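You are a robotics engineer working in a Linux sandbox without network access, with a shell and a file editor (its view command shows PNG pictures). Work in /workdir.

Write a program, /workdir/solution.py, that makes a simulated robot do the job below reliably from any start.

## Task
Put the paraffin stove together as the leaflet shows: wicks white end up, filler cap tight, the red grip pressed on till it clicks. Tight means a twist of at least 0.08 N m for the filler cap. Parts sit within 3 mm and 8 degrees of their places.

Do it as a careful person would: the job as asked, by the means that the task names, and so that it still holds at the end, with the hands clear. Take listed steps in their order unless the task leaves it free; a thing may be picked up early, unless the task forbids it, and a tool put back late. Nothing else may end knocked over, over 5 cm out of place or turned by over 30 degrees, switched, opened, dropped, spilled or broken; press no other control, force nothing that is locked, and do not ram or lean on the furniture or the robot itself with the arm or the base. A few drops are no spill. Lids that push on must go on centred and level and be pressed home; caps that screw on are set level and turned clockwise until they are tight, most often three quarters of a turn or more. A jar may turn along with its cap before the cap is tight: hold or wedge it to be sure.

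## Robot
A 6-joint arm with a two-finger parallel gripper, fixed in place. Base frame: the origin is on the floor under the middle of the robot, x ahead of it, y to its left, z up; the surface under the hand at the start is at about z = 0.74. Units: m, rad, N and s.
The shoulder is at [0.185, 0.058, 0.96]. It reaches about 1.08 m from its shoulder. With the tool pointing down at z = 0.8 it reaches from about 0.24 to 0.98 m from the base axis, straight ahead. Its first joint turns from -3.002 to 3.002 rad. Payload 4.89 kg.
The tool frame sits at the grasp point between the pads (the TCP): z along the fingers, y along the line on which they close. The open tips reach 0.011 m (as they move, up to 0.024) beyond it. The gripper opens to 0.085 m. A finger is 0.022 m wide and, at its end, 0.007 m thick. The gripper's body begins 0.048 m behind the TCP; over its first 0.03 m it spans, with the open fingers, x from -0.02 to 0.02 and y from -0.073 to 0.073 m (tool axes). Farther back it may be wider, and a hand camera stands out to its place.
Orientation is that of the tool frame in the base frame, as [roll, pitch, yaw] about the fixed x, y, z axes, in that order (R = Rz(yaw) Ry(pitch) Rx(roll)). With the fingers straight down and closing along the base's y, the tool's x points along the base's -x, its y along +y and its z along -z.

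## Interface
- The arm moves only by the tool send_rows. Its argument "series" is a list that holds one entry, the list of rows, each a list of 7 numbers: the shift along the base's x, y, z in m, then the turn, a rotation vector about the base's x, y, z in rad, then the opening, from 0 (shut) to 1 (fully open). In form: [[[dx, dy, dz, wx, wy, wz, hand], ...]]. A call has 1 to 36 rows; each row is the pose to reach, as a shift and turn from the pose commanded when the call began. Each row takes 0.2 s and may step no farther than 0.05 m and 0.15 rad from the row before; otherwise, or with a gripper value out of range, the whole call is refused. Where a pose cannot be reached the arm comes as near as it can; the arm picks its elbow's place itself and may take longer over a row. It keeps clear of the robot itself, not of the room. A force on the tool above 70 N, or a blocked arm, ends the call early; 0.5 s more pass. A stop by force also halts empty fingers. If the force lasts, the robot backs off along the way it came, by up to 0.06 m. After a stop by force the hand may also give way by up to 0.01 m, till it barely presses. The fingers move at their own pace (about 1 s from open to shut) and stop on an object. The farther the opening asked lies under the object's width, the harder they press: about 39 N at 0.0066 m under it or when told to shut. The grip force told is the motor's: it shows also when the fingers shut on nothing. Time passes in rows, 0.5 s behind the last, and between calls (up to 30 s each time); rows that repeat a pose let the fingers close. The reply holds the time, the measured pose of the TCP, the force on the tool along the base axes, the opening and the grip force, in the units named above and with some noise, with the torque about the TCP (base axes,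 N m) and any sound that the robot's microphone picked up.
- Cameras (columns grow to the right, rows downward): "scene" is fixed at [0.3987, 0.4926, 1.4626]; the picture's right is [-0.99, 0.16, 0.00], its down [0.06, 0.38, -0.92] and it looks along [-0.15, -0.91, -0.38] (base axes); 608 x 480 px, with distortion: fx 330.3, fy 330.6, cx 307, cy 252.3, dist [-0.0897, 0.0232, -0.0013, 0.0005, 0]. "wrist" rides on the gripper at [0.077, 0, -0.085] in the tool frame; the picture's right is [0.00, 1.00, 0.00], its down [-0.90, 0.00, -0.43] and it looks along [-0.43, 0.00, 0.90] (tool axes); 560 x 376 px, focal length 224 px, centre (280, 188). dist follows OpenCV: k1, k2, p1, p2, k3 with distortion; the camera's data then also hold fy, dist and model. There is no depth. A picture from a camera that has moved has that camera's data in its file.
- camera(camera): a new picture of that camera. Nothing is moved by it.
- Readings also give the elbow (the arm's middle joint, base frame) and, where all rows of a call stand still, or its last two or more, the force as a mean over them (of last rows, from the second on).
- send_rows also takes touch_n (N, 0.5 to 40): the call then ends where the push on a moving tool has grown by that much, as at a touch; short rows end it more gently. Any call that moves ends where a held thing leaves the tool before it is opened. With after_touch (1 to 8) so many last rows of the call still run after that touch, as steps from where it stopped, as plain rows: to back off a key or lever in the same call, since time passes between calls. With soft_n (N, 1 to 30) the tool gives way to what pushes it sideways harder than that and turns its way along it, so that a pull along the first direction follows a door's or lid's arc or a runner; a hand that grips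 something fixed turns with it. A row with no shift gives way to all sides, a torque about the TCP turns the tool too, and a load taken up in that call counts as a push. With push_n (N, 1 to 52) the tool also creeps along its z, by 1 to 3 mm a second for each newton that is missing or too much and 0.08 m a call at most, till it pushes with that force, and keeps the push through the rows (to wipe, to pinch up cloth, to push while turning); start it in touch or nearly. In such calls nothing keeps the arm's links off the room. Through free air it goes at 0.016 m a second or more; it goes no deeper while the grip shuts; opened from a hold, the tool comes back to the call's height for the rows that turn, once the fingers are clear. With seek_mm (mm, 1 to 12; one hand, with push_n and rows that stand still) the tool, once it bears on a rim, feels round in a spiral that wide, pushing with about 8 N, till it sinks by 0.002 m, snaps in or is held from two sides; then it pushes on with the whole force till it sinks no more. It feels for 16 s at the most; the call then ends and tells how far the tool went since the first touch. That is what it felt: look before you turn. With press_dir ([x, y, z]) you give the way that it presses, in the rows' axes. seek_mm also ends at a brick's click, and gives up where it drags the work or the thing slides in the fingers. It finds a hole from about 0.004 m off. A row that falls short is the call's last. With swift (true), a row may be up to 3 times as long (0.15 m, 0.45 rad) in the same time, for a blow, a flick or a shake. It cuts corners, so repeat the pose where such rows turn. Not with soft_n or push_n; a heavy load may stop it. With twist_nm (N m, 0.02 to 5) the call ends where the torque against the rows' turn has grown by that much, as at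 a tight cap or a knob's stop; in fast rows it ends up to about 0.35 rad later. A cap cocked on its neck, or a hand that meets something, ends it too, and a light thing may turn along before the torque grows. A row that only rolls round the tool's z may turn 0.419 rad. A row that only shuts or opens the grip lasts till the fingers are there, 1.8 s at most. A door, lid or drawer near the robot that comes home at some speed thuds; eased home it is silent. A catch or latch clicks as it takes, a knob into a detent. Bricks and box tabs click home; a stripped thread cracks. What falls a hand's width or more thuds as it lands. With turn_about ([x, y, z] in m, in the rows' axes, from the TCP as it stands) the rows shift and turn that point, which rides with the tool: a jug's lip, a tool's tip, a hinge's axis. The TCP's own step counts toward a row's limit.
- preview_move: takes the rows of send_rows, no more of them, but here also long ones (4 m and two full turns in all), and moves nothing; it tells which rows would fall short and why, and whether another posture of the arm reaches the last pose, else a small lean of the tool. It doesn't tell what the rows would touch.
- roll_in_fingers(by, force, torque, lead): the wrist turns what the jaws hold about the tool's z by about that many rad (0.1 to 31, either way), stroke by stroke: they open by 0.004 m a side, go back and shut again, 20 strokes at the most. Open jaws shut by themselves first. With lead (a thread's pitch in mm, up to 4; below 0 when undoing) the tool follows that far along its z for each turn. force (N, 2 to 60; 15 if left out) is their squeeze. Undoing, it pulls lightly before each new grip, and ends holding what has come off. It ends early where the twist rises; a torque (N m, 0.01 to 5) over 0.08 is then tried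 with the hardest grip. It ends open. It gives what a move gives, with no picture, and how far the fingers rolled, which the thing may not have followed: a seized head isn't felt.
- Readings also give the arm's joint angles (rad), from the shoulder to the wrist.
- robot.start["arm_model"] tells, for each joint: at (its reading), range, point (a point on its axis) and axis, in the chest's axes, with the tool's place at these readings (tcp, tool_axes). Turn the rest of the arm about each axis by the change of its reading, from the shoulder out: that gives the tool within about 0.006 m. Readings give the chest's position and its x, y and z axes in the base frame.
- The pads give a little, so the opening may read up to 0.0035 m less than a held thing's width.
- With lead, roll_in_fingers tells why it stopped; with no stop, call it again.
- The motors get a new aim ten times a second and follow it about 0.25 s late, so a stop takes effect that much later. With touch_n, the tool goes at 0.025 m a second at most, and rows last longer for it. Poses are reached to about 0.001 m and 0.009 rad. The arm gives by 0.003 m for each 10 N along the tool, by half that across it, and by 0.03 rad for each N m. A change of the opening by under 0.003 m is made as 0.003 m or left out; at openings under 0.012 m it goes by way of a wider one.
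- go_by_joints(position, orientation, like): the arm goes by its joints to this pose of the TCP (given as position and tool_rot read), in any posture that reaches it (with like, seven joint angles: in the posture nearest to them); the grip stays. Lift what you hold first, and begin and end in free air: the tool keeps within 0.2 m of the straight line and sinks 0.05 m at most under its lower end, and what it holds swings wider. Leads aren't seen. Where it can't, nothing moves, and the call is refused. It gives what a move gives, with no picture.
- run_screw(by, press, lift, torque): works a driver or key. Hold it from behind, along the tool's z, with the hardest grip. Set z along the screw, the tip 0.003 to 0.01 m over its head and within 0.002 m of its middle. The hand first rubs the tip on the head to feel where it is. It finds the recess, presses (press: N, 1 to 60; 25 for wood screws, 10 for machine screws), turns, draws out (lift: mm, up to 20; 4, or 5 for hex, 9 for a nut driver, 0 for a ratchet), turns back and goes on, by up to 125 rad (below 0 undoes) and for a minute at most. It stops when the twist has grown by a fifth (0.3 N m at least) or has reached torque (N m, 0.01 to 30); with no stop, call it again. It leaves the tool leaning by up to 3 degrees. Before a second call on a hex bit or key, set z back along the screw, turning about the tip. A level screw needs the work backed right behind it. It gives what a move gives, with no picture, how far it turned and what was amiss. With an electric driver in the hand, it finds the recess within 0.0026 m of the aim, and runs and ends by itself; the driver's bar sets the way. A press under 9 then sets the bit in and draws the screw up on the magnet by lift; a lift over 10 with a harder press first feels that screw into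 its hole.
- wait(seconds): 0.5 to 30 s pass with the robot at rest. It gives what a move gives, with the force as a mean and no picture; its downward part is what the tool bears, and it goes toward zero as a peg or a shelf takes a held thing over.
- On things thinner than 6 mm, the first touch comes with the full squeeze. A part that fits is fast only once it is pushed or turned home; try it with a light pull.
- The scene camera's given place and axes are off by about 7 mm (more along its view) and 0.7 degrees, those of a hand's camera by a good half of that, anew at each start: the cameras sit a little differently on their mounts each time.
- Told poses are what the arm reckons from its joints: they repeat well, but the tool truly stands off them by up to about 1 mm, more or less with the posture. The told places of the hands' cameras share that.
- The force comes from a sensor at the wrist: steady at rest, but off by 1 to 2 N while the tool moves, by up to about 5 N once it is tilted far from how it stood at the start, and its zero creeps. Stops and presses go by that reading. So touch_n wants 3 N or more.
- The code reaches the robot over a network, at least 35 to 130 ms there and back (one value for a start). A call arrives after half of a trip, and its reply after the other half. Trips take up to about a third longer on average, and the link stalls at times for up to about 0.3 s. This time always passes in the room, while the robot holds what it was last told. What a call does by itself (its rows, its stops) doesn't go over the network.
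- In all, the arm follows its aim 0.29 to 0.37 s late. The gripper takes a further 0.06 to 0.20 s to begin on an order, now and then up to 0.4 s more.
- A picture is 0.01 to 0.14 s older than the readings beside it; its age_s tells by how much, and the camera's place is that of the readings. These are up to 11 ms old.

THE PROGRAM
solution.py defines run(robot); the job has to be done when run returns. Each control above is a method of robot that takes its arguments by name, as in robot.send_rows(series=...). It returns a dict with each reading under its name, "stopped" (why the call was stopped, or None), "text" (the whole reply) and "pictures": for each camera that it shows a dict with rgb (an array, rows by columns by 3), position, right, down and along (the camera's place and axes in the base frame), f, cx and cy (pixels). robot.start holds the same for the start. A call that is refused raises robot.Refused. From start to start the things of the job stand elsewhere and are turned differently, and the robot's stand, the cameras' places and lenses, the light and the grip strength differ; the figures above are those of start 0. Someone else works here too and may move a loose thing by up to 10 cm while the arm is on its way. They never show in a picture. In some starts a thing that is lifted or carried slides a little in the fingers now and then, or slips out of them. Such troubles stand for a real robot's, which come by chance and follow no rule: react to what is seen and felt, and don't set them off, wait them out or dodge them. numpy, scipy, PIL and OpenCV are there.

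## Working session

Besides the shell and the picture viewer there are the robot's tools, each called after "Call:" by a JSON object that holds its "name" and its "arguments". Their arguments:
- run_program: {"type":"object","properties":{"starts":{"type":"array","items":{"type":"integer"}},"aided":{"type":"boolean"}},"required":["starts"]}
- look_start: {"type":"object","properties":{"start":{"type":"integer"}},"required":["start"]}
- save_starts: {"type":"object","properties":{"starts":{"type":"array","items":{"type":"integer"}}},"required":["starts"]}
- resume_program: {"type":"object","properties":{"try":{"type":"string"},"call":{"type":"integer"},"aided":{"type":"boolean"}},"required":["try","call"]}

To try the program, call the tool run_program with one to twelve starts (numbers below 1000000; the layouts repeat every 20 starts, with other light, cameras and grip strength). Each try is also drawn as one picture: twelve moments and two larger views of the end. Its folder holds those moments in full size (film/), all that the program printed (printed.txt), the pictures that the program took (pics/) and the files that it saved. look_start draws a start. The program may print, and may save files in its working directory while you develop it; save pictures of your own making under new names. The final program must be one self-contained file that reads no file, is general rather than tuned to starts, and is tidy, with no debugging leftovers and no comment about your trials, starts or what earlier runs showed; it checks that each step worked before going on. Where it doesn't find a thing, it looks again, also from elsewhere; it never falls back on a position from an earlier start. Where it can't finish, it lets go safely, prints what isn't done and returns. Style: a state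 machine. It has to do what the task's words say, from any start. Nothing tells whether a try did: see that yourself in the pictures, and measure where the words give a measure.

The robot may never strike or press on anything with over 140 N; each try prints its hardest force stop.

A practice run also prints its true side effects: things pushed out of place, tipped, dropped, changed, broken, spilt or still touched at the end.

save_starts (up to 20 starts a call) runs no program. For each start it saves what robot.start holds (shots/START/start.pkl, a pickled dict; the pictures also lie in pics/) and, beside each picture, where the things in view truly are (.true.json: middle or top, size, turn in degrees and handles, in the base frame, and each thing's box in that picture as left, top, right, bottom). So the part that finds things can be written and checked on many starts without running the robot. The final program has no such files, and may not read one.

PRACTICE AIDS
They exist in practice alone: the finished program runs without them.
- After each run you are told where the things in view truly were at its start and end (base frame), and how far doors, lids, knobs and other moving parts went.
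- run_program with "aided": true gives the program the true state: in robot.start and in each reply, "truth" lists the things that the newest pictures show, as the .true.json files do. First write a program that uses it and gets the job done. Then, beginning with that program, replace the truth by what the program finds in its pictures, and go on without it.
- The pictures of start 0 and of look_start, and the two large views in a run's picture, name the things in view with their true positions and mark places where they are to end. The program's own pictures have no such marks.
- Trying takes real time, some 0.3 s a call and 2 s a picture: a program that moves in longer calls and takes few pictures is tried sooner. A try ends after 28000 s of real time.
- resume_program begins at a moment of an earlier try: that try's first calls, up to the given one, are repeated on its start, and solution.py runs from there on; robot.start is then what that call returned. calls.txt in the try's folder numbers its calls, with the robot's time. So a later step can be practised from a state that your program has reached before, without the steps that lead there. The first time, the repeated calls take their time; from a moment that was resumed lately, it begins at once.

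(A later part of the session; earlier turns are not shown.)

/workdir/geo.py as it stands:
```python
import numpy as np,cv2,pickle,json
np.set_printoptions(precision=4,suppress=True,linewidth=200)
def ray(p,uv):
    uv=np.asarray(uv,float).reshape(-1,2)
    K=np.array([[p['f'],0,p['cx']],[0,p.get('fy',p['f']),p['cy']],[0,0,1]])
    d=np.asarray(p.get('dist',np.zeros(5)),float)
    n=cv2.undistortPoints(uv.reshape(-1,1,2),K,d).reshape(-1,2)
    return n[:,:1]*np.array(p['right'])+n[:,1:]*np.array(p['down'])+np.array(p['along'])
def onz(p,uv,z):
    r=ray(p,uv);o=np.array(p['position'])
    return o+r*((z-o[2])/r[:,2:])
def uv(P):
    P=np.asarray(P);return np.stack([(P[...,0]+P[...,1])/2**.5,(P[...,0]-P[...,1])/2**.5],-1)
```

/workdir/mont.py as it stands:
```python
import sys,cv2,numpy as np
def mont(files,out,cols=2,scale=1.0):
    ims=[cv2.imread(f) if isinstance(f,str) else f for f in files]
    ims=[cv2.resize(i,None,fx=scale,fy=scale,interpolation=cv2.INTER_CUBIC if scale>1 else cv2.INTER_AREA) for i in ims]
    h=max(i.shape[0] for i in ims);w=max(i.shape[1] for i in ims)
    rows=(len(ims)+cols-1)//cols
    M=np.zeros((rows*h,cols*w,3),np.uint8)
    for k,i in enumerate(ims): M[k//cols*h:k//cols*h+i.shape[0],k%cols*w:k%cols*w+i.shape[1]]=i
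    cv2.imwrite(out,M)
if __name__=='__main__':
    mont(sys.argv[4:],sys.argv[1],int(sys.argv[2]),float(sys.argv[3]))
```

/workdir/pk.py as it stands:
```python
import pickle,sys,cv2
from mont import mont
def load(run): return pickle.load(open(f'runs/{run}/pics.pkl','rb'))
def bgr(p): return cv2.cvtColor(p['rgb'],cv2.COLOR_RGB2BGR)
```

View /workdir/v/a.png

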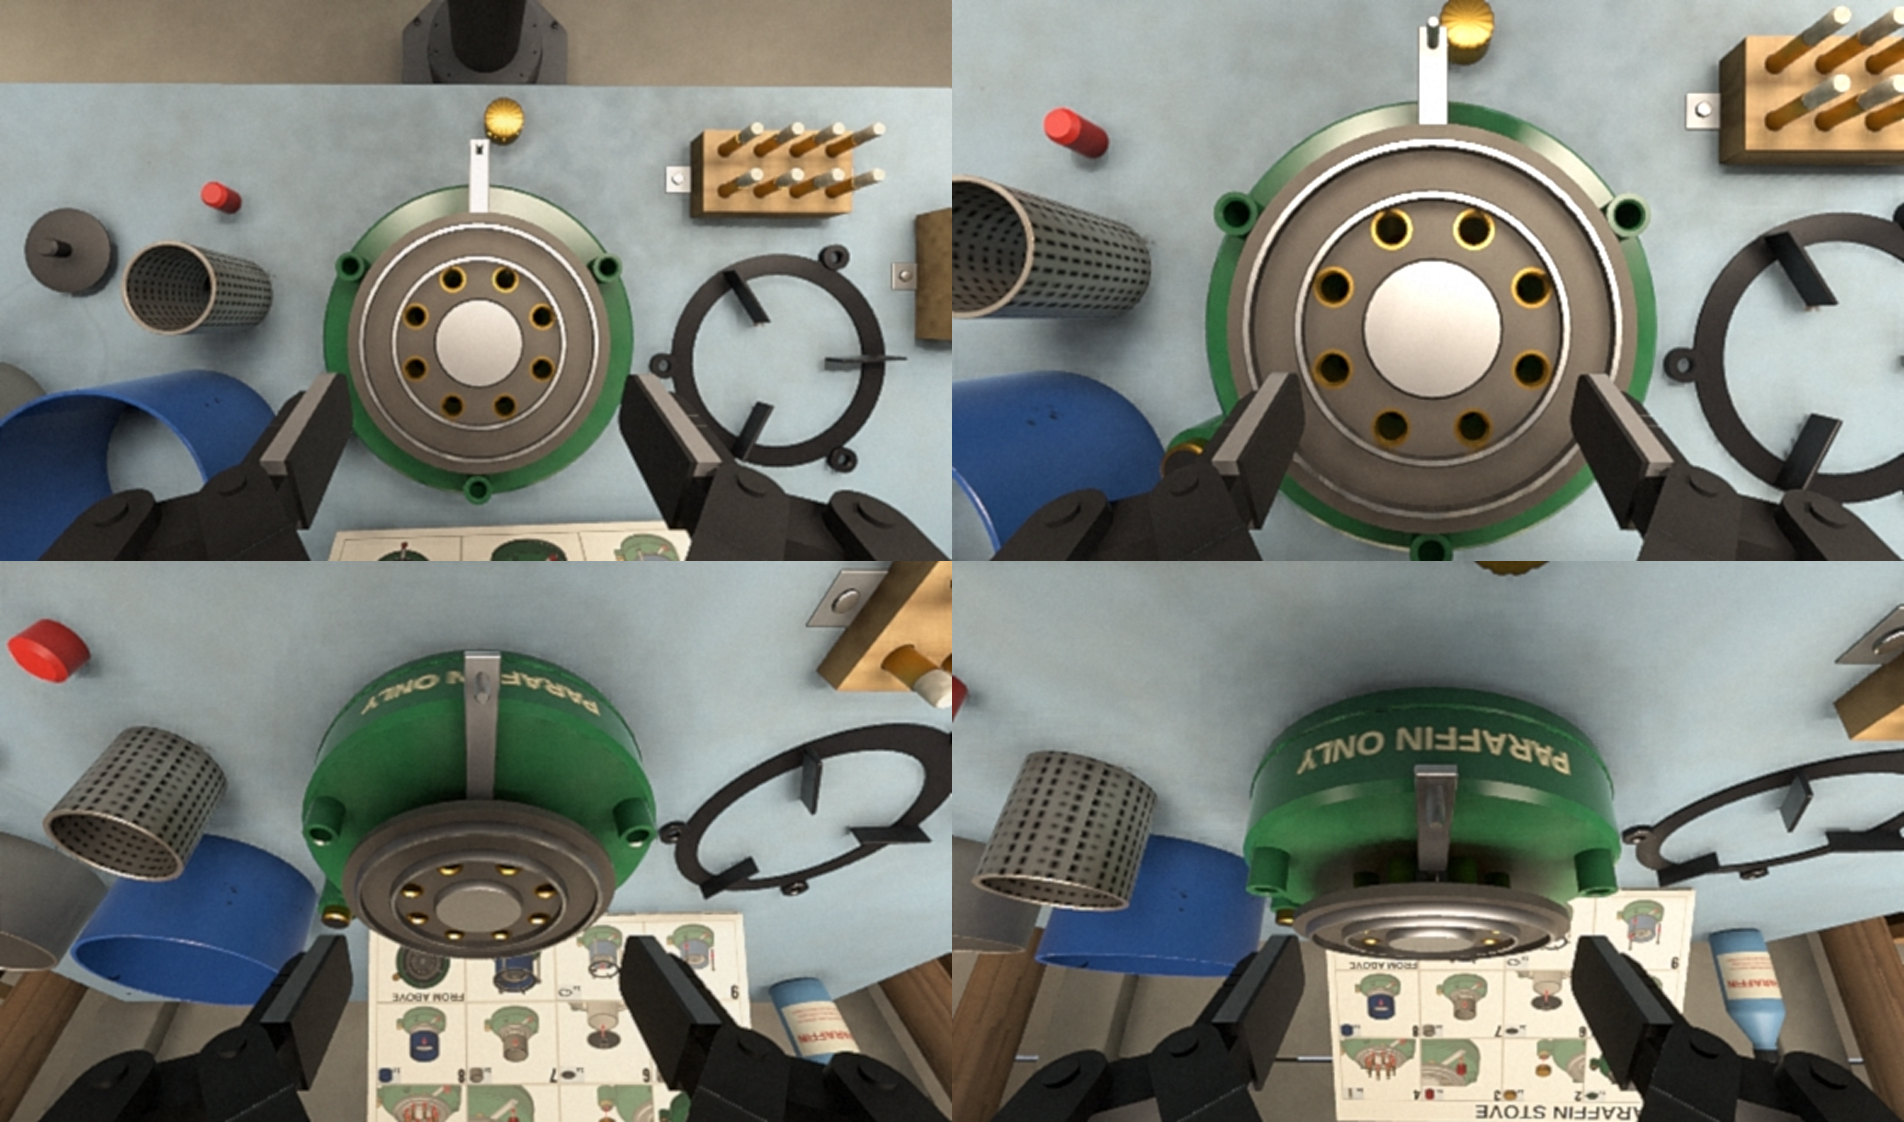

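View /workdir/v/b.png

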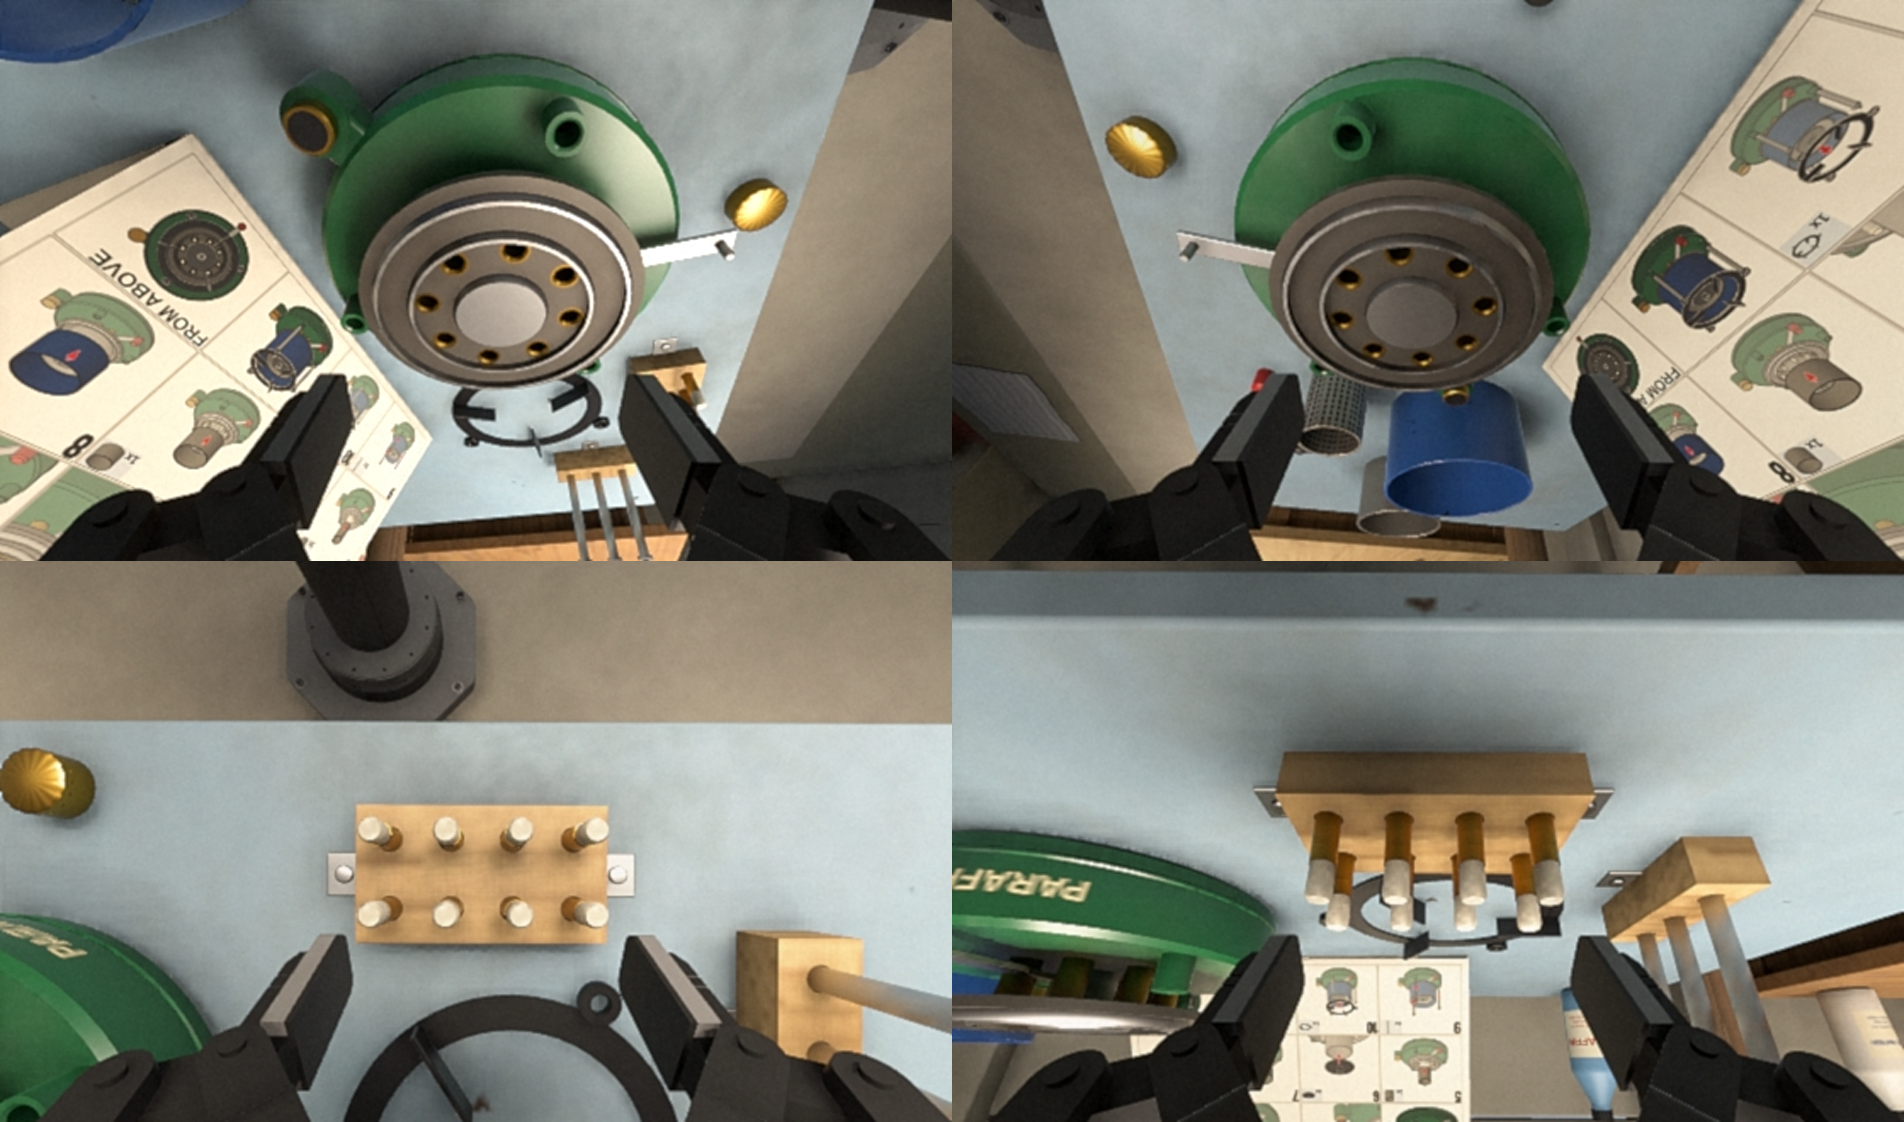

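View /workdir/v/c.png

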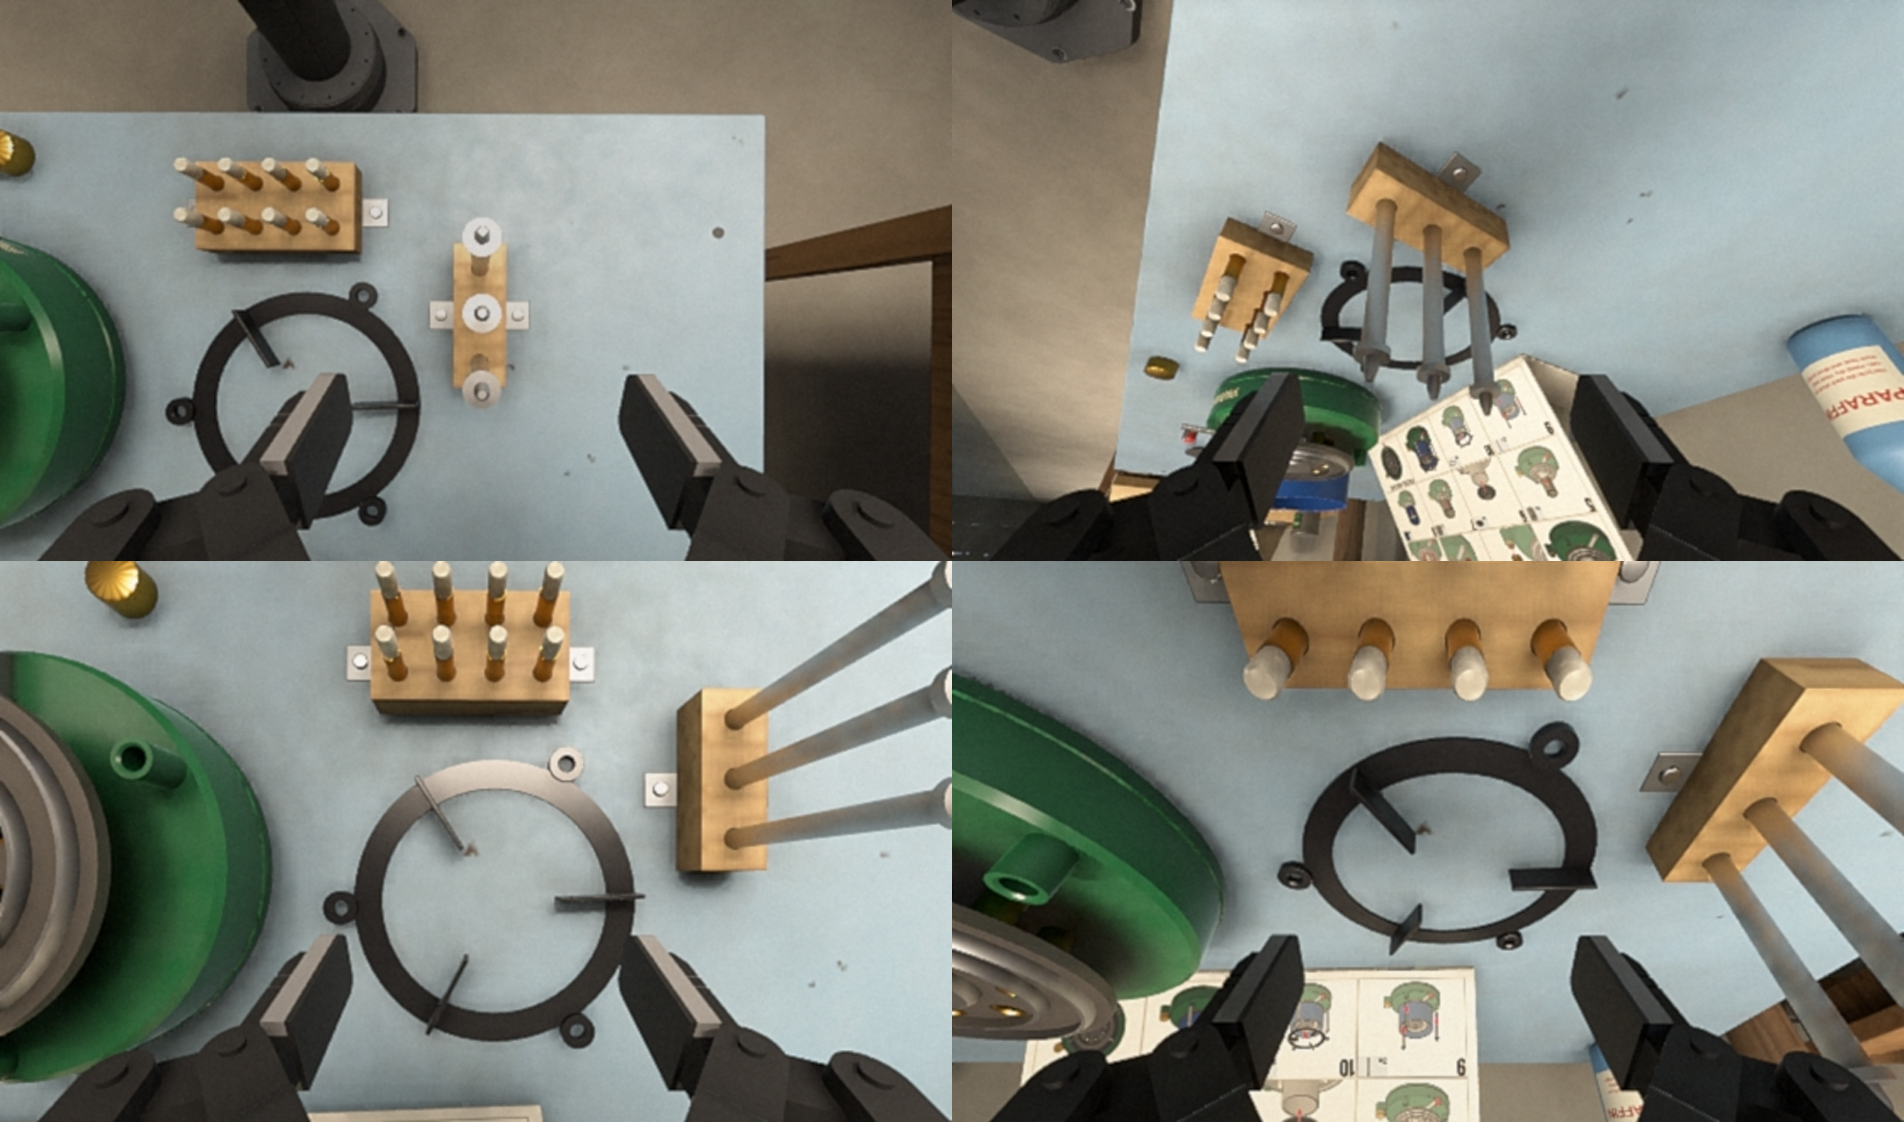

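View /workdir/v/d.png

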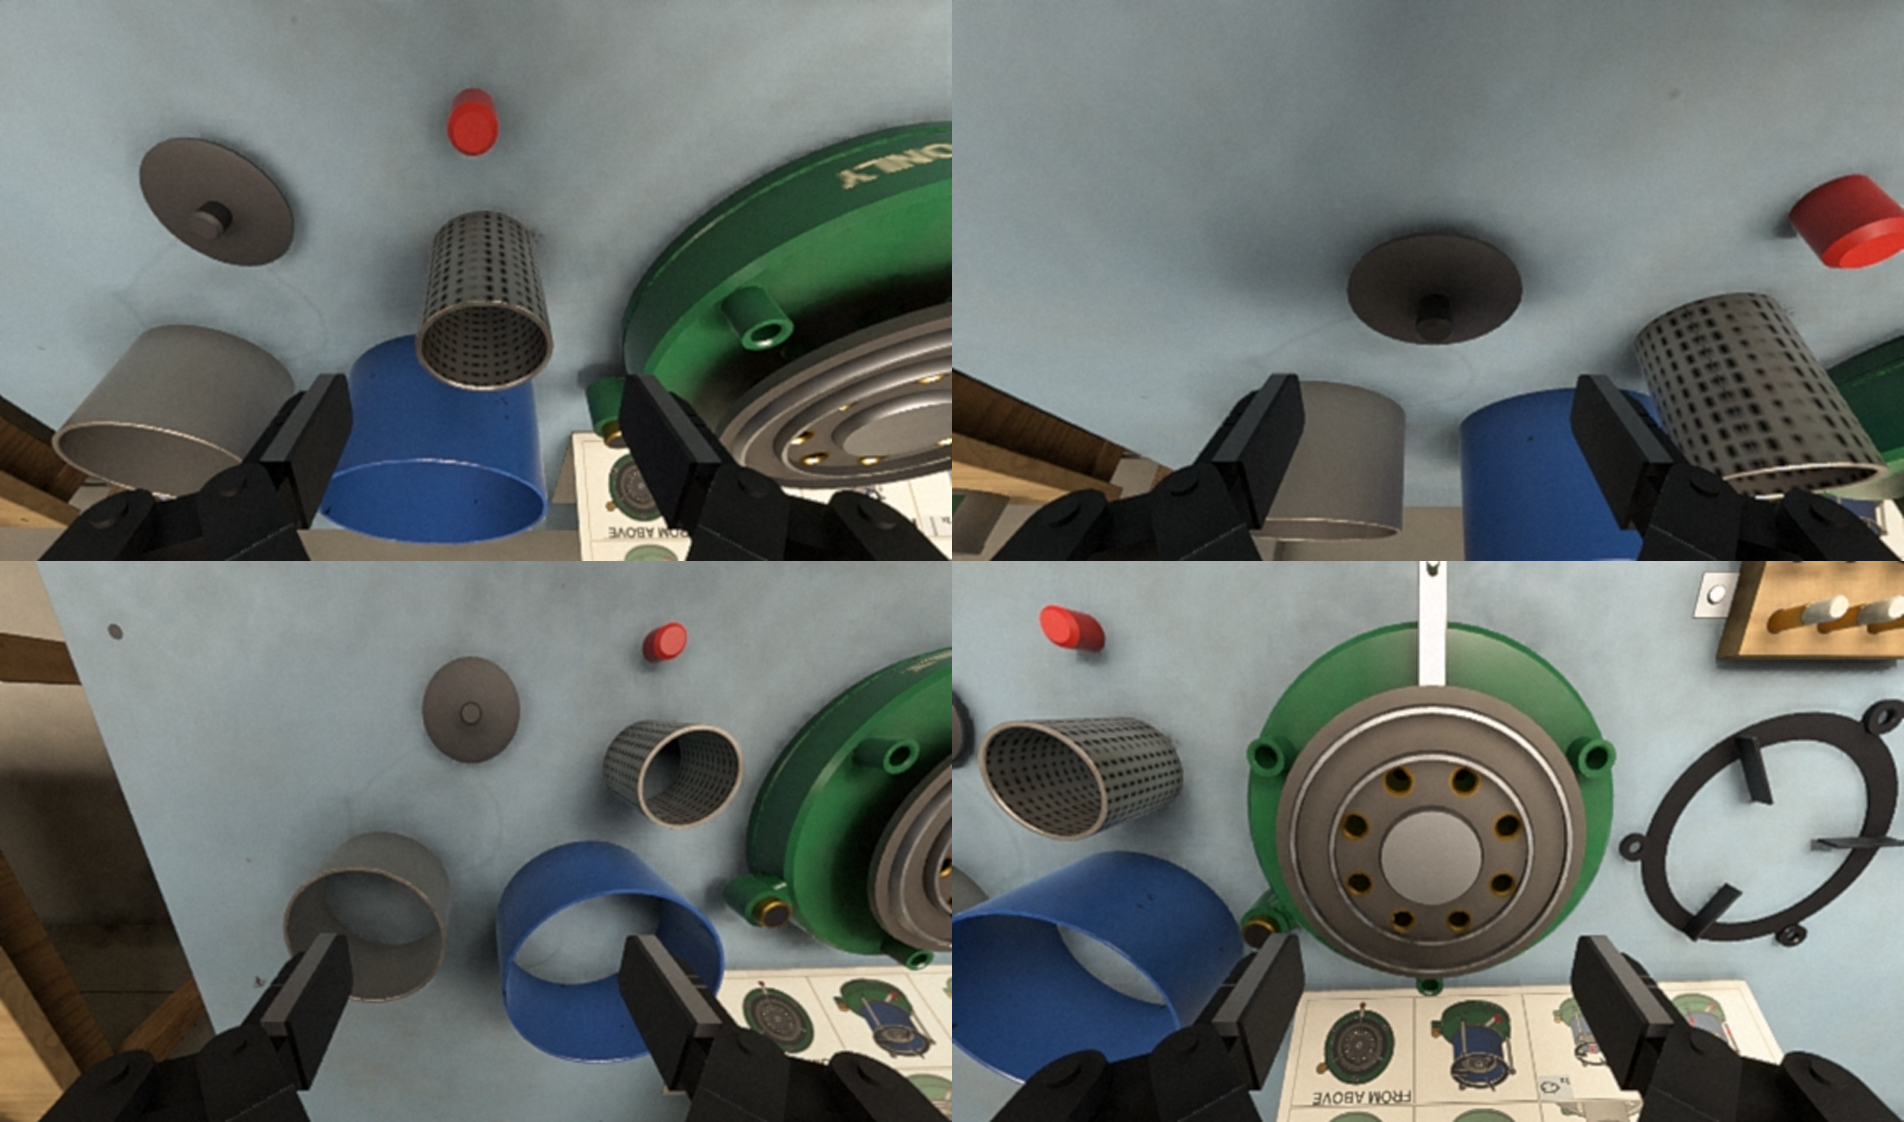

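```bash
cd /workdir; cat >> geo.py <<'E'
from scipy.spatial.transform import Rotation as Rot
from scipy.optimize import least_squares
TB=Rot.from_euler('z',-45,degrees=True).as_matrix()
def camT(p,cal=np.zeros(6)):
    """camera centre and axes (columns right, down, along) in the table frame"""
    R=np.stack([p['right'],p['down'],p['along']],1).astype(float)
    u,_,vt=np.linalg.svd(R);R=u@vt
    c=np.array(p['position'])+R@cal[:3];R=R@Rot.from_rotvec(cal[3:6]).as_matrix()
    return TB.T@c,TB.T@R
def proj(p,P,cal=np.zeros(6)):
    c,R=camT(p,cal);q=(np.asarray(P)-c)@R
    f=p['f']*(1+(cal[6] if len(cal)>6 else 0))
    return q[...,:2]/q[...,2:]*f+[p['cx'],p['cy']]
def rayT(p,x,cal=np.zeros(6)):
    c,R=camT(p,cal);x=np.asarray(x,float)
    d=np.concatenate([(x-[p['cx'],p['cy']])/p['f'],np.ones(x.shape[:-1]+(1,))],-1)@R.T
    return c,d
def tri(obs,cal=np.zeros(6)):
    A=np.zeros((3,3));b=np.zeros(3)
    for p,x in obs:
        c,d=rayT(p,x,cal);d/=np.linalg.norm(d);M=np.eye(3)-np.outer(d,d);A+=M;b+=M@c
    X=np.linalg.solve(A,b)
    return X,[np.round(proj(p,X,cal)-x,1) for p,x in obs]
def crop(p,X,half,scale,cal=np.zeros(6)):
    x=proj(p,X,cal);x0=np.round(x).astype(int)-half
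    M=np.array([[scale,0,-(x0[0]-.5)*scale-.5],[0,scale,-(x0[1]-.5)*scale-.5]],float)
    return cv2.warpAffine(cv2.cvtColor(p['rgb'],cv2.COLOR_RGB2BGR),M,(2*half*scale,2*half*scale),flags=cv2.INTER_CUBIC),M
E
python3 -c "
from pk import *;from geo import *
P=load('004_start1')
def px(x,y,k): # montage coordinates -> pixel
    return np.array([(x-(k%2)*952+.5)/1.7-.5,(y-(k//2)*561+.5)/1.7-.5])
print('boss',tri([(P[0],px(479,343,0)),(P[1],px(1433,328,1)),(P[3],px(479,911,2)),(P[6],px(500,316,0)),(P[8],px(1411,317,1))]))
print('pin',tri([(P[0],px(479,146,0)),(P[1],px(1434,22,1)),(P[6],px(730,255,0)),(P[8],px(1184,257,1))]))
print('sockR',tri([(P[0],px(349,266,0)),(P[1],px(1236,214,1)),(P[3],px(321,833,2)),(P[6],px(566,134,0))]))
print('sockL',tri([(P[0],px(608,267,0)),(P[1],px(1630,215,1)),(P[3],px(637,835,2)),(P[8],px(1353,139,1))]))
print('sockB',tri([(P[0],px(478,490,0)),(P[1],px(1431,551,1)),(P[6],px(354,323,0)),(P[8],px(1556,324,1))]))
print('neck',tri([(P[6],px(307,131,0)),(P[8],px(1455,397,1)),(P[3],px(336,917,2)),(P[20],px(771,915,2))]))
print('tube',tri([(P[0],px(452,279,0)),(P[1],px(1391,229,1)),(P[6],px(564,275,0))]))
print('cap',tri([(P[0],px(504,117,0)),(P[6],px(757,206,0)),(P[8],px(1139,149,1)),(P[10],px(33,780,2))]))
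print('grip',tri([(P[0],px(213,192,0)),(P[1],px(1062,125,1)),(P[18],px(472,130,0)),(P[20],px(671,638,2))]))
print('wick',tri([(P[10],px(373,830,2)),(P[16],px(385,569,2)),(P[13],px(180,164,0))]))
"
```

```text
boss (array([ 0.7052, -0.0178,  0.8312]), [array([-0.2,  1. ]), array([-0.8,  3.2]), array([-0.3, -1.3]), array([-0.,  2.]), array([-2.9, -0.7])])
pin (array([ 0.5691, -0.0183,  0.816 ]), [array([-0.7, -0.4]), array([-2.2,  4.8]), array([-1.6,  1.9]), array([-4.2, -0.8])])
sockR (array([ 0.652 , -0.1085,  0.812 ]), [array([0.2, 0.4]), array([0.1, 1.7]), array([-2.3, -1.2]), array([0.9, 2.4])])
sockL (array([0.6545, 0.072 , 0.8139]), [array([-0.2,  1.8]), array([-1.7,  3.7]), array([0.8, 1.2]), array([-6.7, -1.8])])
sockB (array([ 0.8109, -0.0183,  0.8099]), [array([-0.2,  0.5]), array([-0.5,  1.6]), array([-0.2,  0.7]), array([-1.6, -1.2])])
neck (array([ 0.7754, -0.1386,  0.8004]), [array([-0.6,  2.4]), array([-0.9, -1. ]), array([-0.6,  1.1]), array([-1.3, -0.5])])
tube (array([ 0.6615, -0.0357,  0.823 ]), [array([ 0. , -0.1]), array([-0.3,  1.8]), array([1.2, 0.1])])
cap (array([0.517 , 0.0018, 0.7484]), [array([-1.8,  1.5]), array([0.5, 1.5]), array([-4.9,  1.1]), array([6.3, 3.4])])
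grip (array([ 0.5845, -0.2387,  0.7608]), [array([0.2, 0.9]), array([-0.8,  0.3]), array([-0.4, -1.4]), array([ 0.9, -0.8])])
wick (array([0.5467, 0.1886, 0.7987]), [array([-0.8,  0.4]), array([-0.2, -1.1]), array([0.9, 0.5])])
```

```bash
cd /workdir; cat > ba0.py <<'E'
from pk import *;from geo import *
P=load('004_start1')
def px(x,y,k): return np.array([(x-(k%2)*952+.5)/1.7-.5,(y-(k//2)*561+.5)/1.7-.5])
O=dict(boss=[(P[0],px(479,343,0)),(P[1],px(1433,328,1)),(P[3],px(479,911,2)),(P[6],px(500,316,0)),(P[8],px(1411,317,1))],
pin=[(P[0],px(479,146,0)),(P[1],px(1434,22,1)),(P[6],px(730,255,0)),(P[8],px(1184,257,1))],
sockR=[(P[0],px(349,266,0)),(P[1],px(1236,214,1)),(P[3],px(321,833,2)),(P[6],px(566,134,0))],
sockL=[(P[0],px(608,267,0)),(P[1],px(1630,215,1)),(P[3],px(637,835,2)),(P[8],px(1353,139,1))],
sockB=[(P[0],px(478,490,0)),(P[1],px(1431,551,1)),(P[6],px(354,323,0)),(P[8],px(1556,324,1))],
neck=[(P[6],px(307,131,0)),(P[8],px(1455,397,1)),(P[3],px(336,917,2)),(P[20],px(771,915,2))],
tube=[(P[0],px(452,279,0)),(P[1],px(1391,229,1)),(P[6],px(564,275,0))],
cap=[(P[0],px(504,117,0)),(P[6],px(757,206,0)),(P[8],px(1139,149,1)),(P[10],px(33,780,2))],
grip=[(P[0],px(213,192,0)),(P[1],px(1062,125,1)),(P[18],px(472,130,0)),(P[20],px(671,638,2))],
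wick=[(P[10],px(373,830,2)),(P[16],px(385,569,2)),(P[13],px(180,164,0))])
def res(c):
    r=[]
    for o in O.values():
        X,_=tri(o,c);r+=[proj(p,X,c)-x for p,x in o]
    return np.concatenate(r+[c[:3]/.004*.5,c[3:]/.007*.5])
s=least_squares(res,np.zeros(6),x_scale=.001);cal=s.x
if __name__=='__main__':
    print(cal)
    for k,o in O.items(): print(k,*tri(o,cal))
    T=lambda k:tri(O[k],cal)[0]
    ims=[crop(P[i],T(k),30,8,cal)[0] for i,k in ((6,'neck'),(1,'tube'),(2,'tube'),(6,'tube'),(6,'pin'),(3,'pin'),(4,'pin'),(6,'sockR'),(8,'cap'),(10,'cap'),(18,'grip'),(4,'sockR'))]
    mont(ims,'v/a.png',4)
E
python3 ba0.py
```

```text
[-0.0041  0.0045 -0.0004  0.0021  0.0066 -0.0042]
boss [ 0.7072 -0.0201  0.8358] [array([-0.1, -0.5]), array([0.4, 0.3]), array([-0.2, -0.4]), array([0.2, 0.2]), array([0.7, 0.4])]
pin [ 0.5729 -0.0206  0.8206] [array([-0.1, -2. ]), array([-0.5,  0.5]), array([-1.4,  0.4]), array([ 0.9, -0.2])]
sockR [ 0.6562 -0.1096  0.8158] [array([ 0.2, -0.1]), array([0.1, 0.1]), array([-0.1,  0.2]), array([ 0. , -0.3])]
sockL [0.6562 0.0689 0.8166] [array([-0.3,  0.1]), array([-0.7,  0.6]), array([-0. ,  0.8]), array([-1.1, -1.2])]
sockB [ 0.8107 -0.02    0.8159] [array([-0.1, -0.8]), array([0.5, 0.7]), array([ 0. , -0.3]), array([0.4, 0.3])]
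neck [ 0.7764 -0.1393  0.8047] [array([ 0.2, -1.7]), array([ 0.6, -0.7]), array([-0.3,  1.1]), array([ 0.5, -0.5])]
tube [ 0.6661 -0.0379  0.8301] [array([-0.1, -0.2]), array([0.1, 0.4]), array([0., 0.])]
cap [0.5206 0.0003 0.7525] [array([-0.8,  0.4]), array([0.2, 0.8]), array([-0.5,  0.2]), array([1.5, 0.4])]
grip [ 0.5884 -0.2415  0.7603] [array([-0.1,  0.2]), array([-0.6, -0.9]), array([ 0.6, -1.3]), array([-0.4,  1.2])]
wick [0.551  0.1853 0.7982] [array([-0.8,  0.4]), array([ 0.2, -0.2]), array([ 0.3, -0. ])]
```

View /workdir/v/a.png

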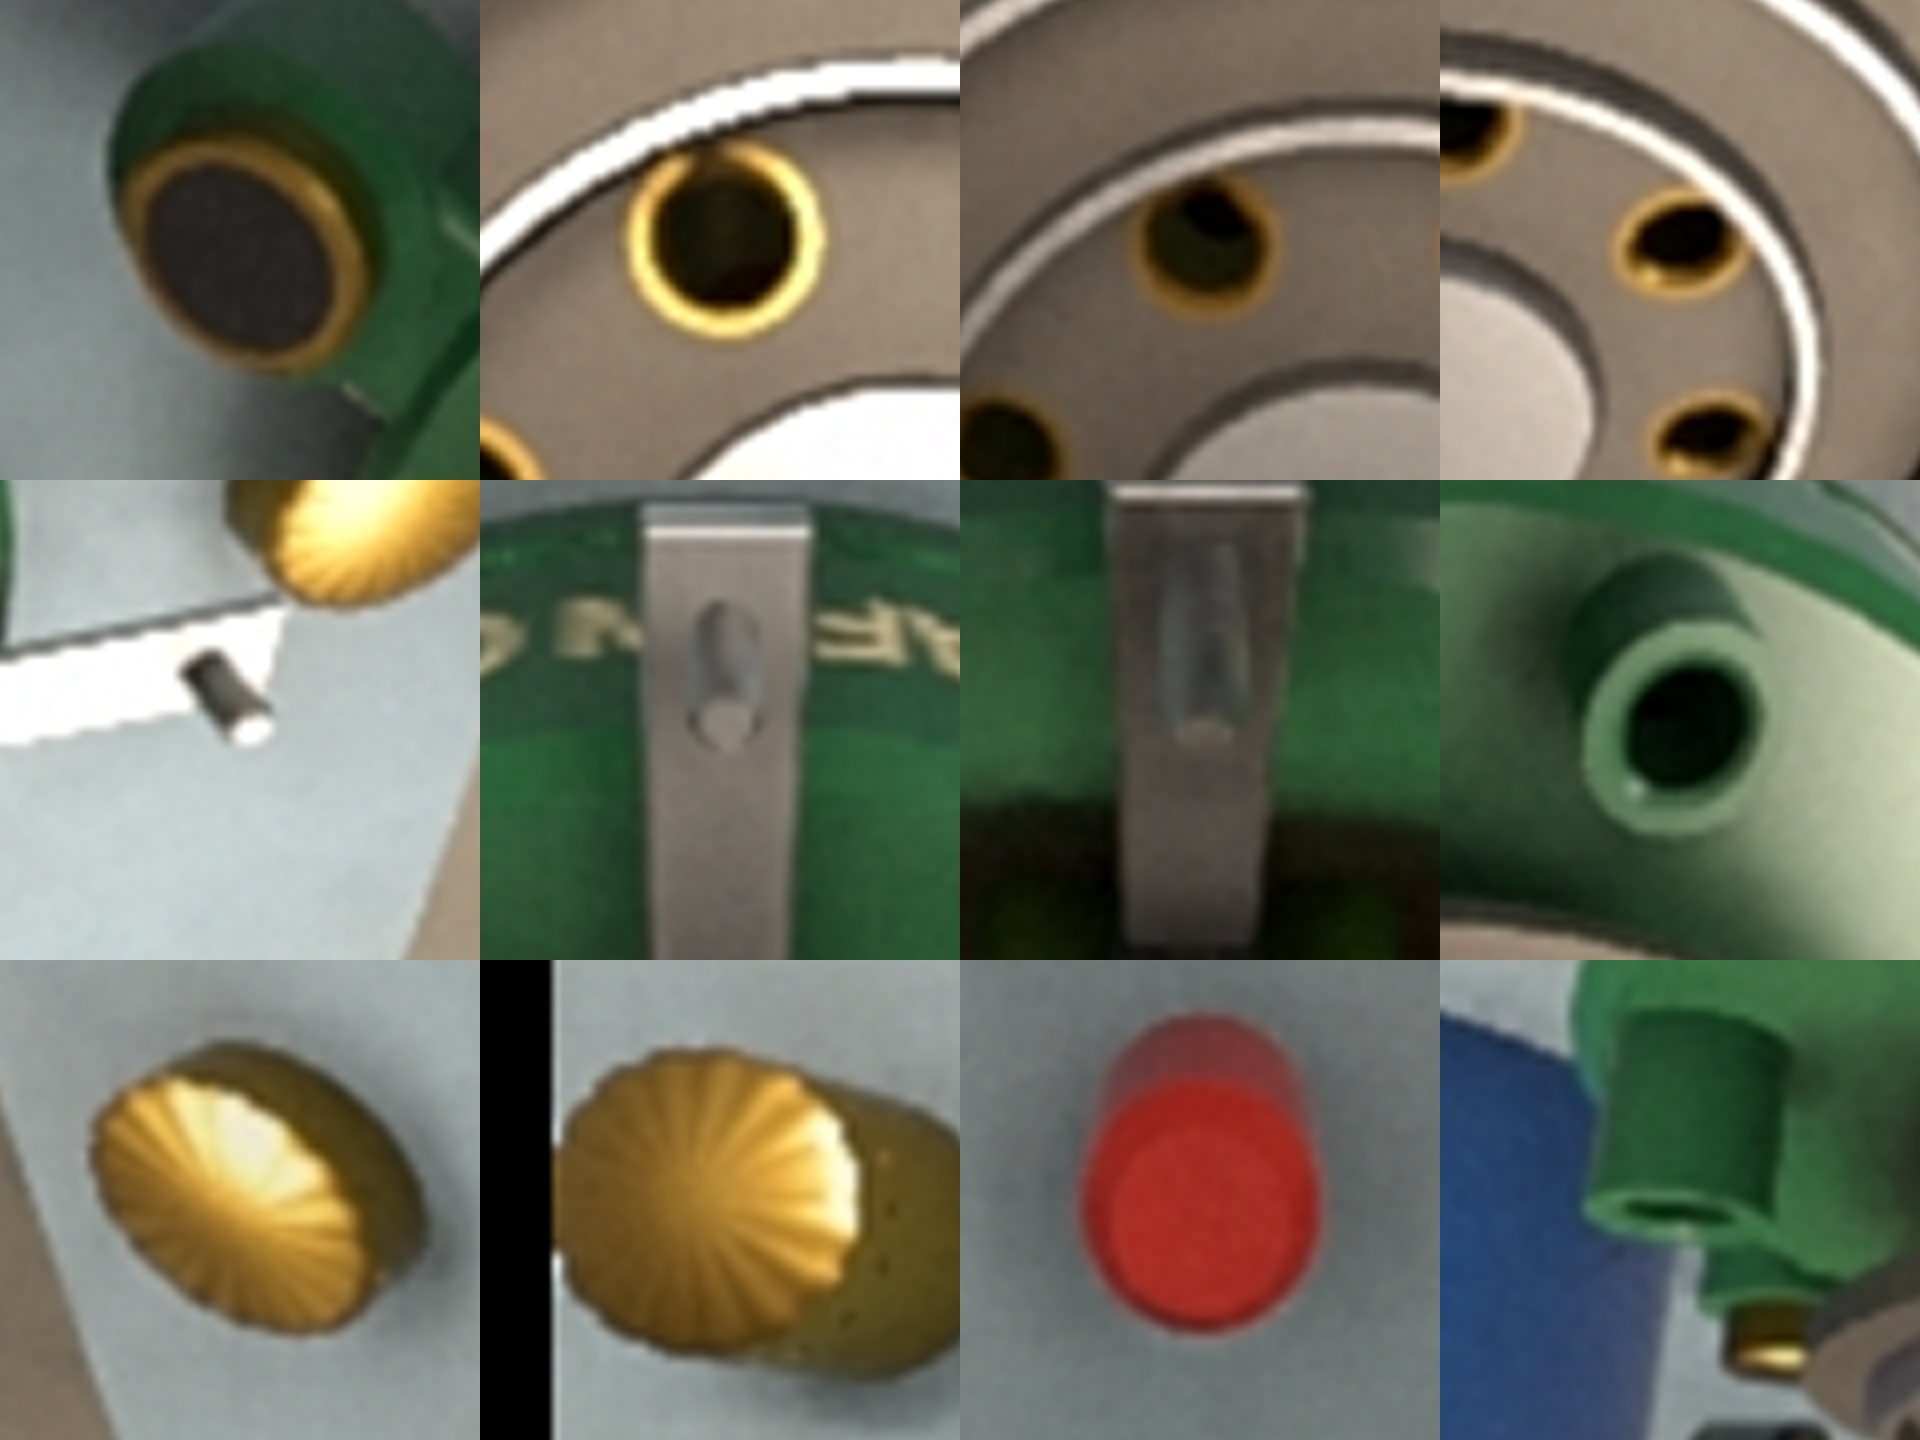

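```bash
mkdir -p /workdir/src; cd /workdir; cat > src/a_head.py <<'E'
"""Assemble the paraffin stove in the leaflet's order, guided by the wrist camera and by touch."""
import cv2
import numpy as np
from scipy.optimize import least_squares
from scipy.spatial.transform import Rotation

UP = np.array([0.0, 0.0, 1.0])
TAU = 2 * np.pi


# ---------------------------------------------------------------- geometry

def unit(v):
    return v / np.maximum(np.linalg.norm(v, axis=-1, keepdims=True), 1e-12)


def wrap(angle, period=TAU):
    return (angle + period / 2) % period - period / 2


def turn(vector):
    return Rotation.from_rotvec(vector).as_matrix()


def yawed(angle):
    return turn(UP * angle)


def radial(angle):
    angle = np.asarray(angle, float)
    return np.stack([np.cos(angle), np.sin(angle), np.zeros_like(angle)], -1)


def bearing(v):
    return float(np.arctan2(v[1], v[0]))


def flat(v):
    return float(np.hypot(v[0], v[1]))


def at_height(p, z):
    return np.array([p[0], p[1], z])


def hand_down(heading, lean=0.0):
    """Tool axes with the fingers down (leaning ahead by `lean`) and the camera facing `heading`."""
    return yawed(heading) @ turn([0, -lean, 0]) @ np.diag([-1.0, 1.0, -1.0])


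class Pose:
    """A rigid frame: origin p and axes R (as columns)."""

    def __init__(self, p, R=None):
        self.p = np.array(p, float)
        self.R = np.eye(3) if R is None else np.array(R, float)

    def __matmul__(self, other):
        return Pose(self.p + self.R @ other.p, self.R @ other.R)

    def __call__(self, points):
        return np.asarray(points, float) @ self.R.T + self.p

    def inv(self):
        return Pose(-self.R.T @ self.p, self.R.T)

    def nudged(self, step):
        """This frame shifted and turned about its origin, both in the outer axes."""
        return Pose(self.p + step[:3], turn(step[3:6]) @ self.R)

    @property
    def axis(self):
        return self.R[:, 2]

    @property
    def yaw(self):
        return bearing(self.R[:, 0])

    @property
    def tilt(self):
        return float(np.arccos(np.clip(self.R[2, 2], -1, 1)))
E
cat > meas.py <<'E'
exec(open('src/a_head.py').read())
from pk import *
np.set_printoptions(precision=4,suppress=True,linewidth=200)
class V:
    def __init__(s,p):
        R=np.stack([p['right'],p['down'],p['along']],1).astype(float);u,_,vt=np.linalg.svd(R)
        s.told=Pose(p['position'],u@vt);s.f=p['f'];s.c=np.array([p['cx'],p['cy']]);s.rgb=p['rgb']
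        s.im=cv2.GaussianBlur(p['rgb'].astype(np.float32),(0,0),.6)
    def cam(s,cal): return s.told@Pose(cal[:3],turn(cal[3:6]))
    def proj(s,P,cal):
        q=s.cam(cal).inv()(P);return q[...,:2]/q[...,2:]*s.f*(1+cal[6])+s.c+cal[7:9]*100
    def find(s,P,T,cal,L,w=None):
        x=s.proj(P,cal);t=unit(s.proj(P+T*1e-4,cal)-x);n=np.stack([t[:,1],-t[:,0]],1)*-1
        o=np.arange(-L-.5,L+.51,.25);g=(x[:,None]+n[:,None]*o[None,:,None]).astype(np.float32)
        pr=cv2.remap(s.im,g[...,0],g[...,1],cv2.INTER_CUBIC)
        d=pr[:,4:]-pr[:,:-4];o=o[2:-2]
        sc=np.linalg.norm(d,axis=2) if w is None else d@np.array(w,float)
        k=np.argmax(sc,1);ok=(k>0)&(k<len(o)-1)&(sc.max(1)>6)&(x[:,0]>5)&(x[:,0]<555)&(x[:,1]>5)&((x[:,1]<215)|((abs(x[:,0]-285)<65)&(x[:,1]<320)))
        k=np.clip(k,1,len(o)-2);i=np.arange(len(k));a,b,c=sc[i,k-1],sc[i,k],sc[i,k+1]
        off=o[k]+.25*np.clip((a-c)/(2*(a-2*b+c)-1e-9),-1,1)
        return ok,x+n*off[:,None],n
E
cat > m1.py <<'E'
exec(open('meas.py').read())
P=load('004_start1');Vs=[V(P[i]) for i in (0,1,2,3,5,6,7,8,9)]
TBm=yawed(-np.pi/4)
c=TBm@[.7075,-.020,0]
th=dict(x=c[0],y=c[1],yaw=np.pi*.75,rt=.045,tube_r=.0085,tube_z=.830,hole_r=.0062,hole_z=.828,boss_r=.0285,boss_z=.836,plate_r=.087,plate_z=.83,rs=.1035,sock_r=.006,sock_z=.816,sockO_r=.0095,sockO_z=.816,rn=.138,an=2.094,neck_r=.0095,neck_z=.805,neckO_r=.012,neckO_z=.805,tank_r=.12,tank_z=.79)
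keys=list(th);x=np.r_[[-0.0041,0.0045,-0.0004,0.0021,0.0066,-0.0042,0,0,0],list(th.values())]
def circles(x):
    t=dict(zip(keys,x[9:]));S=Pose([t['x'],t['y'],0],yawed(t['yaw']));out=[]
    def add(name,c,n,w):
        a=np.arange(n)*TAU/n
        out.append((name,S(c+radial(a)*t[name+'_r']+UP*t[name+'_z']),radial(a+np.pi/2+t['yaw']),w))
    for k in range(8):
        add('tube',radial(TAU*(k+.5)/8)*t['rt'],24,[-1,0,1]);add('hole',radial(TAU*(k+.5)/8)*t['rt'],24,[.5,.5,0])
    add('boss',0,80,[-.3,-.3,-.3]);add('plate',0,160,[-1,1,0])
    for k in range(3):
        add('sock',radial(TAU*(k+.5)/3)*t['rs'],24,[.3,.6,.1])
    add('neck',radial(t['an'])*t['rn'],32,[1,0,-1]);add('neckO',radial(t['an'])*t['rn'],32,[-1,1,0])
    return out
for it,L in enumerate((3,2,1.5,1.5)):
    C=circles(x);PP=np.concatenate([c[1] for c in C]);nm=np.concatenate([[c[0]]*len(c[1]) for c in C])
    M=[]
    for v in Vs:
        r=[v.find(c[1],c[2],x[:9],L,c[3]) for c in C];ok,m,n=[np.concatenate(z) for z in zip(*r)]
        M.append((ok,m,n))
    x0=x.copy()
    def res(x,prior=True):
        PP=np.concatenate([c[1] for c in circles(x)])
        r=[((v.proj(PP,x[:9])-m)*n).sum(1)[ok] for v,(ok,m,n) in zip(Vs,M)]
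        return np.concatenate(r+[(x-x0)*10,x[6:9]*1e4]) if prior else r
    x=least_squares(res,x,loss='cauchy',f_scale=.3,x_scale=.001).x
print(x[:9]);print({k:round(float(v),4) for k,v in zip(keys,x[9:])},TBm.T@np.r_[x[9:11],0])
r=res(x,False)
for v,rr,(ok,m,n) in zip(Vs,r,M): print({str(k):(int((nm[ok]==k).sum()),round(float(np.median(abs(rr[nm[ok]==k]))),2)) for k in set(nm[ok])})
ims=[]
for v,(ok,m,n) in list(zip(Vs,M))[1:6:4]:
    im=cv2.resize(v.rgb[...,::-1],None,fx=4,fy=4,interpolation=cv2.INTER_CUBIC)
    for q in v.proj(PP,x[:9]): cv2.circle(im,tuple(((q+.5)*4-.5).round().astype(int).tolist()),1,(255,0,255),-1)
    ims.append(im[100:1200,600:1600])
mont(ims,'v/a.png',2)
E
python3 m1.py
```

```text
[-0.0032  0.0052  0.0006  0.0078  0.0034  0.0005  0.     -0.     -0.    ]
{'x': 0.4856, 'y': -0.5142, 'yaw': 2.3525, 'rt': 0.0448, 'tube_r': 0.0087, 'tube_z': 0.8298, 'hole_r': 0.0058, 'hole_z': 0.8284, 'boss_r': 0.0272, 'boss_z': 0.8359, 'plate_r': 0.0861, 'plate_z': 0.8293, 'rs': 0.1026, 'sock_r': 0.006, 'sock_z': 0.8162, 'sockO_r': 0.0095, 'sockO_z': 0.816, 'rn': 0.1365, 'an': 2.0931, 'neck_r': 0.0089, 'neck_z': 0.8077, 'neckO_r': 0.0123, 'neckO_z': 0.8049, 'tank_r': 0.12, 'tank_z': 0.79} [ 0.707  -0.0203  0.    ]
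{'sock': (72, 0.15), 'boss': (80, 0.07), 'plate': (117, 0.25), 'hole': (189, 0.37), 'tube': (192, 0.21)}
{'sock': (42, 0.4), 'boss': (80, 0.07), 'plate': (96, 0.21), 'hole': (154, 0.6), 'tube': (184, 0.26)}
{'sock': (69, 0.15), 'boss': (80, 0.1), 'plate': (137, 0.23), 'neckO': (10, 0.14), 'hole': (183, 0.31), 'neck': (5, 0.39), 'tube': (186, 0.16)}
{'sock': (48, 0.18), 'boss': (80, 0.36), 'plate': (47, 0.34), 'neckO': (20, 0.25), 'hole': (147, 0.38), 'neck': (14, 0.21), 'tube': (99, 0.41)}
{'sock': (60, 0.16), 'boss': (80, 0.16), 'plate': (128, 0.2), 'neckO': (21, 0.43), 'hole': (187, 0.34), 'neck': (16, 0.16), 'tube': (152, 0.16)}
{'sock': (51, 0.25), 'boss': (77, 0.16), 'plate': (131, 0.29), 'neckO': (27, 0.47), 'hole': (175, 0.44), 'neck': (32, 0.3), 'tube': (176, 0.22)}
{'sock': (68, 0.17), 'boss': (80, 0.09), 'plate': (148, 0.2), 'neckO': (14, 0.61), 'hole': (183, 0.29), 'neck': (12, 0.2), 'tube': (174, 0.15)}
{'sock': (50, 0.29), 'boss': (76, 0.14), 'plate': (86, 0.5), 'neckO': (26, 0.31), 'hole': (176, 0.35), 'neck': (14, 0.18), 'tube': (146, 0.22)}
{'sock': (65, 0.15), 'boss': (80, 0.11), 'plate': (148, 0.21), 'neckO': (15, 0.63), 'hole': (186, 0.29), 'neck': (14, 0.19), 'tube': (170, 0.15)}
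```

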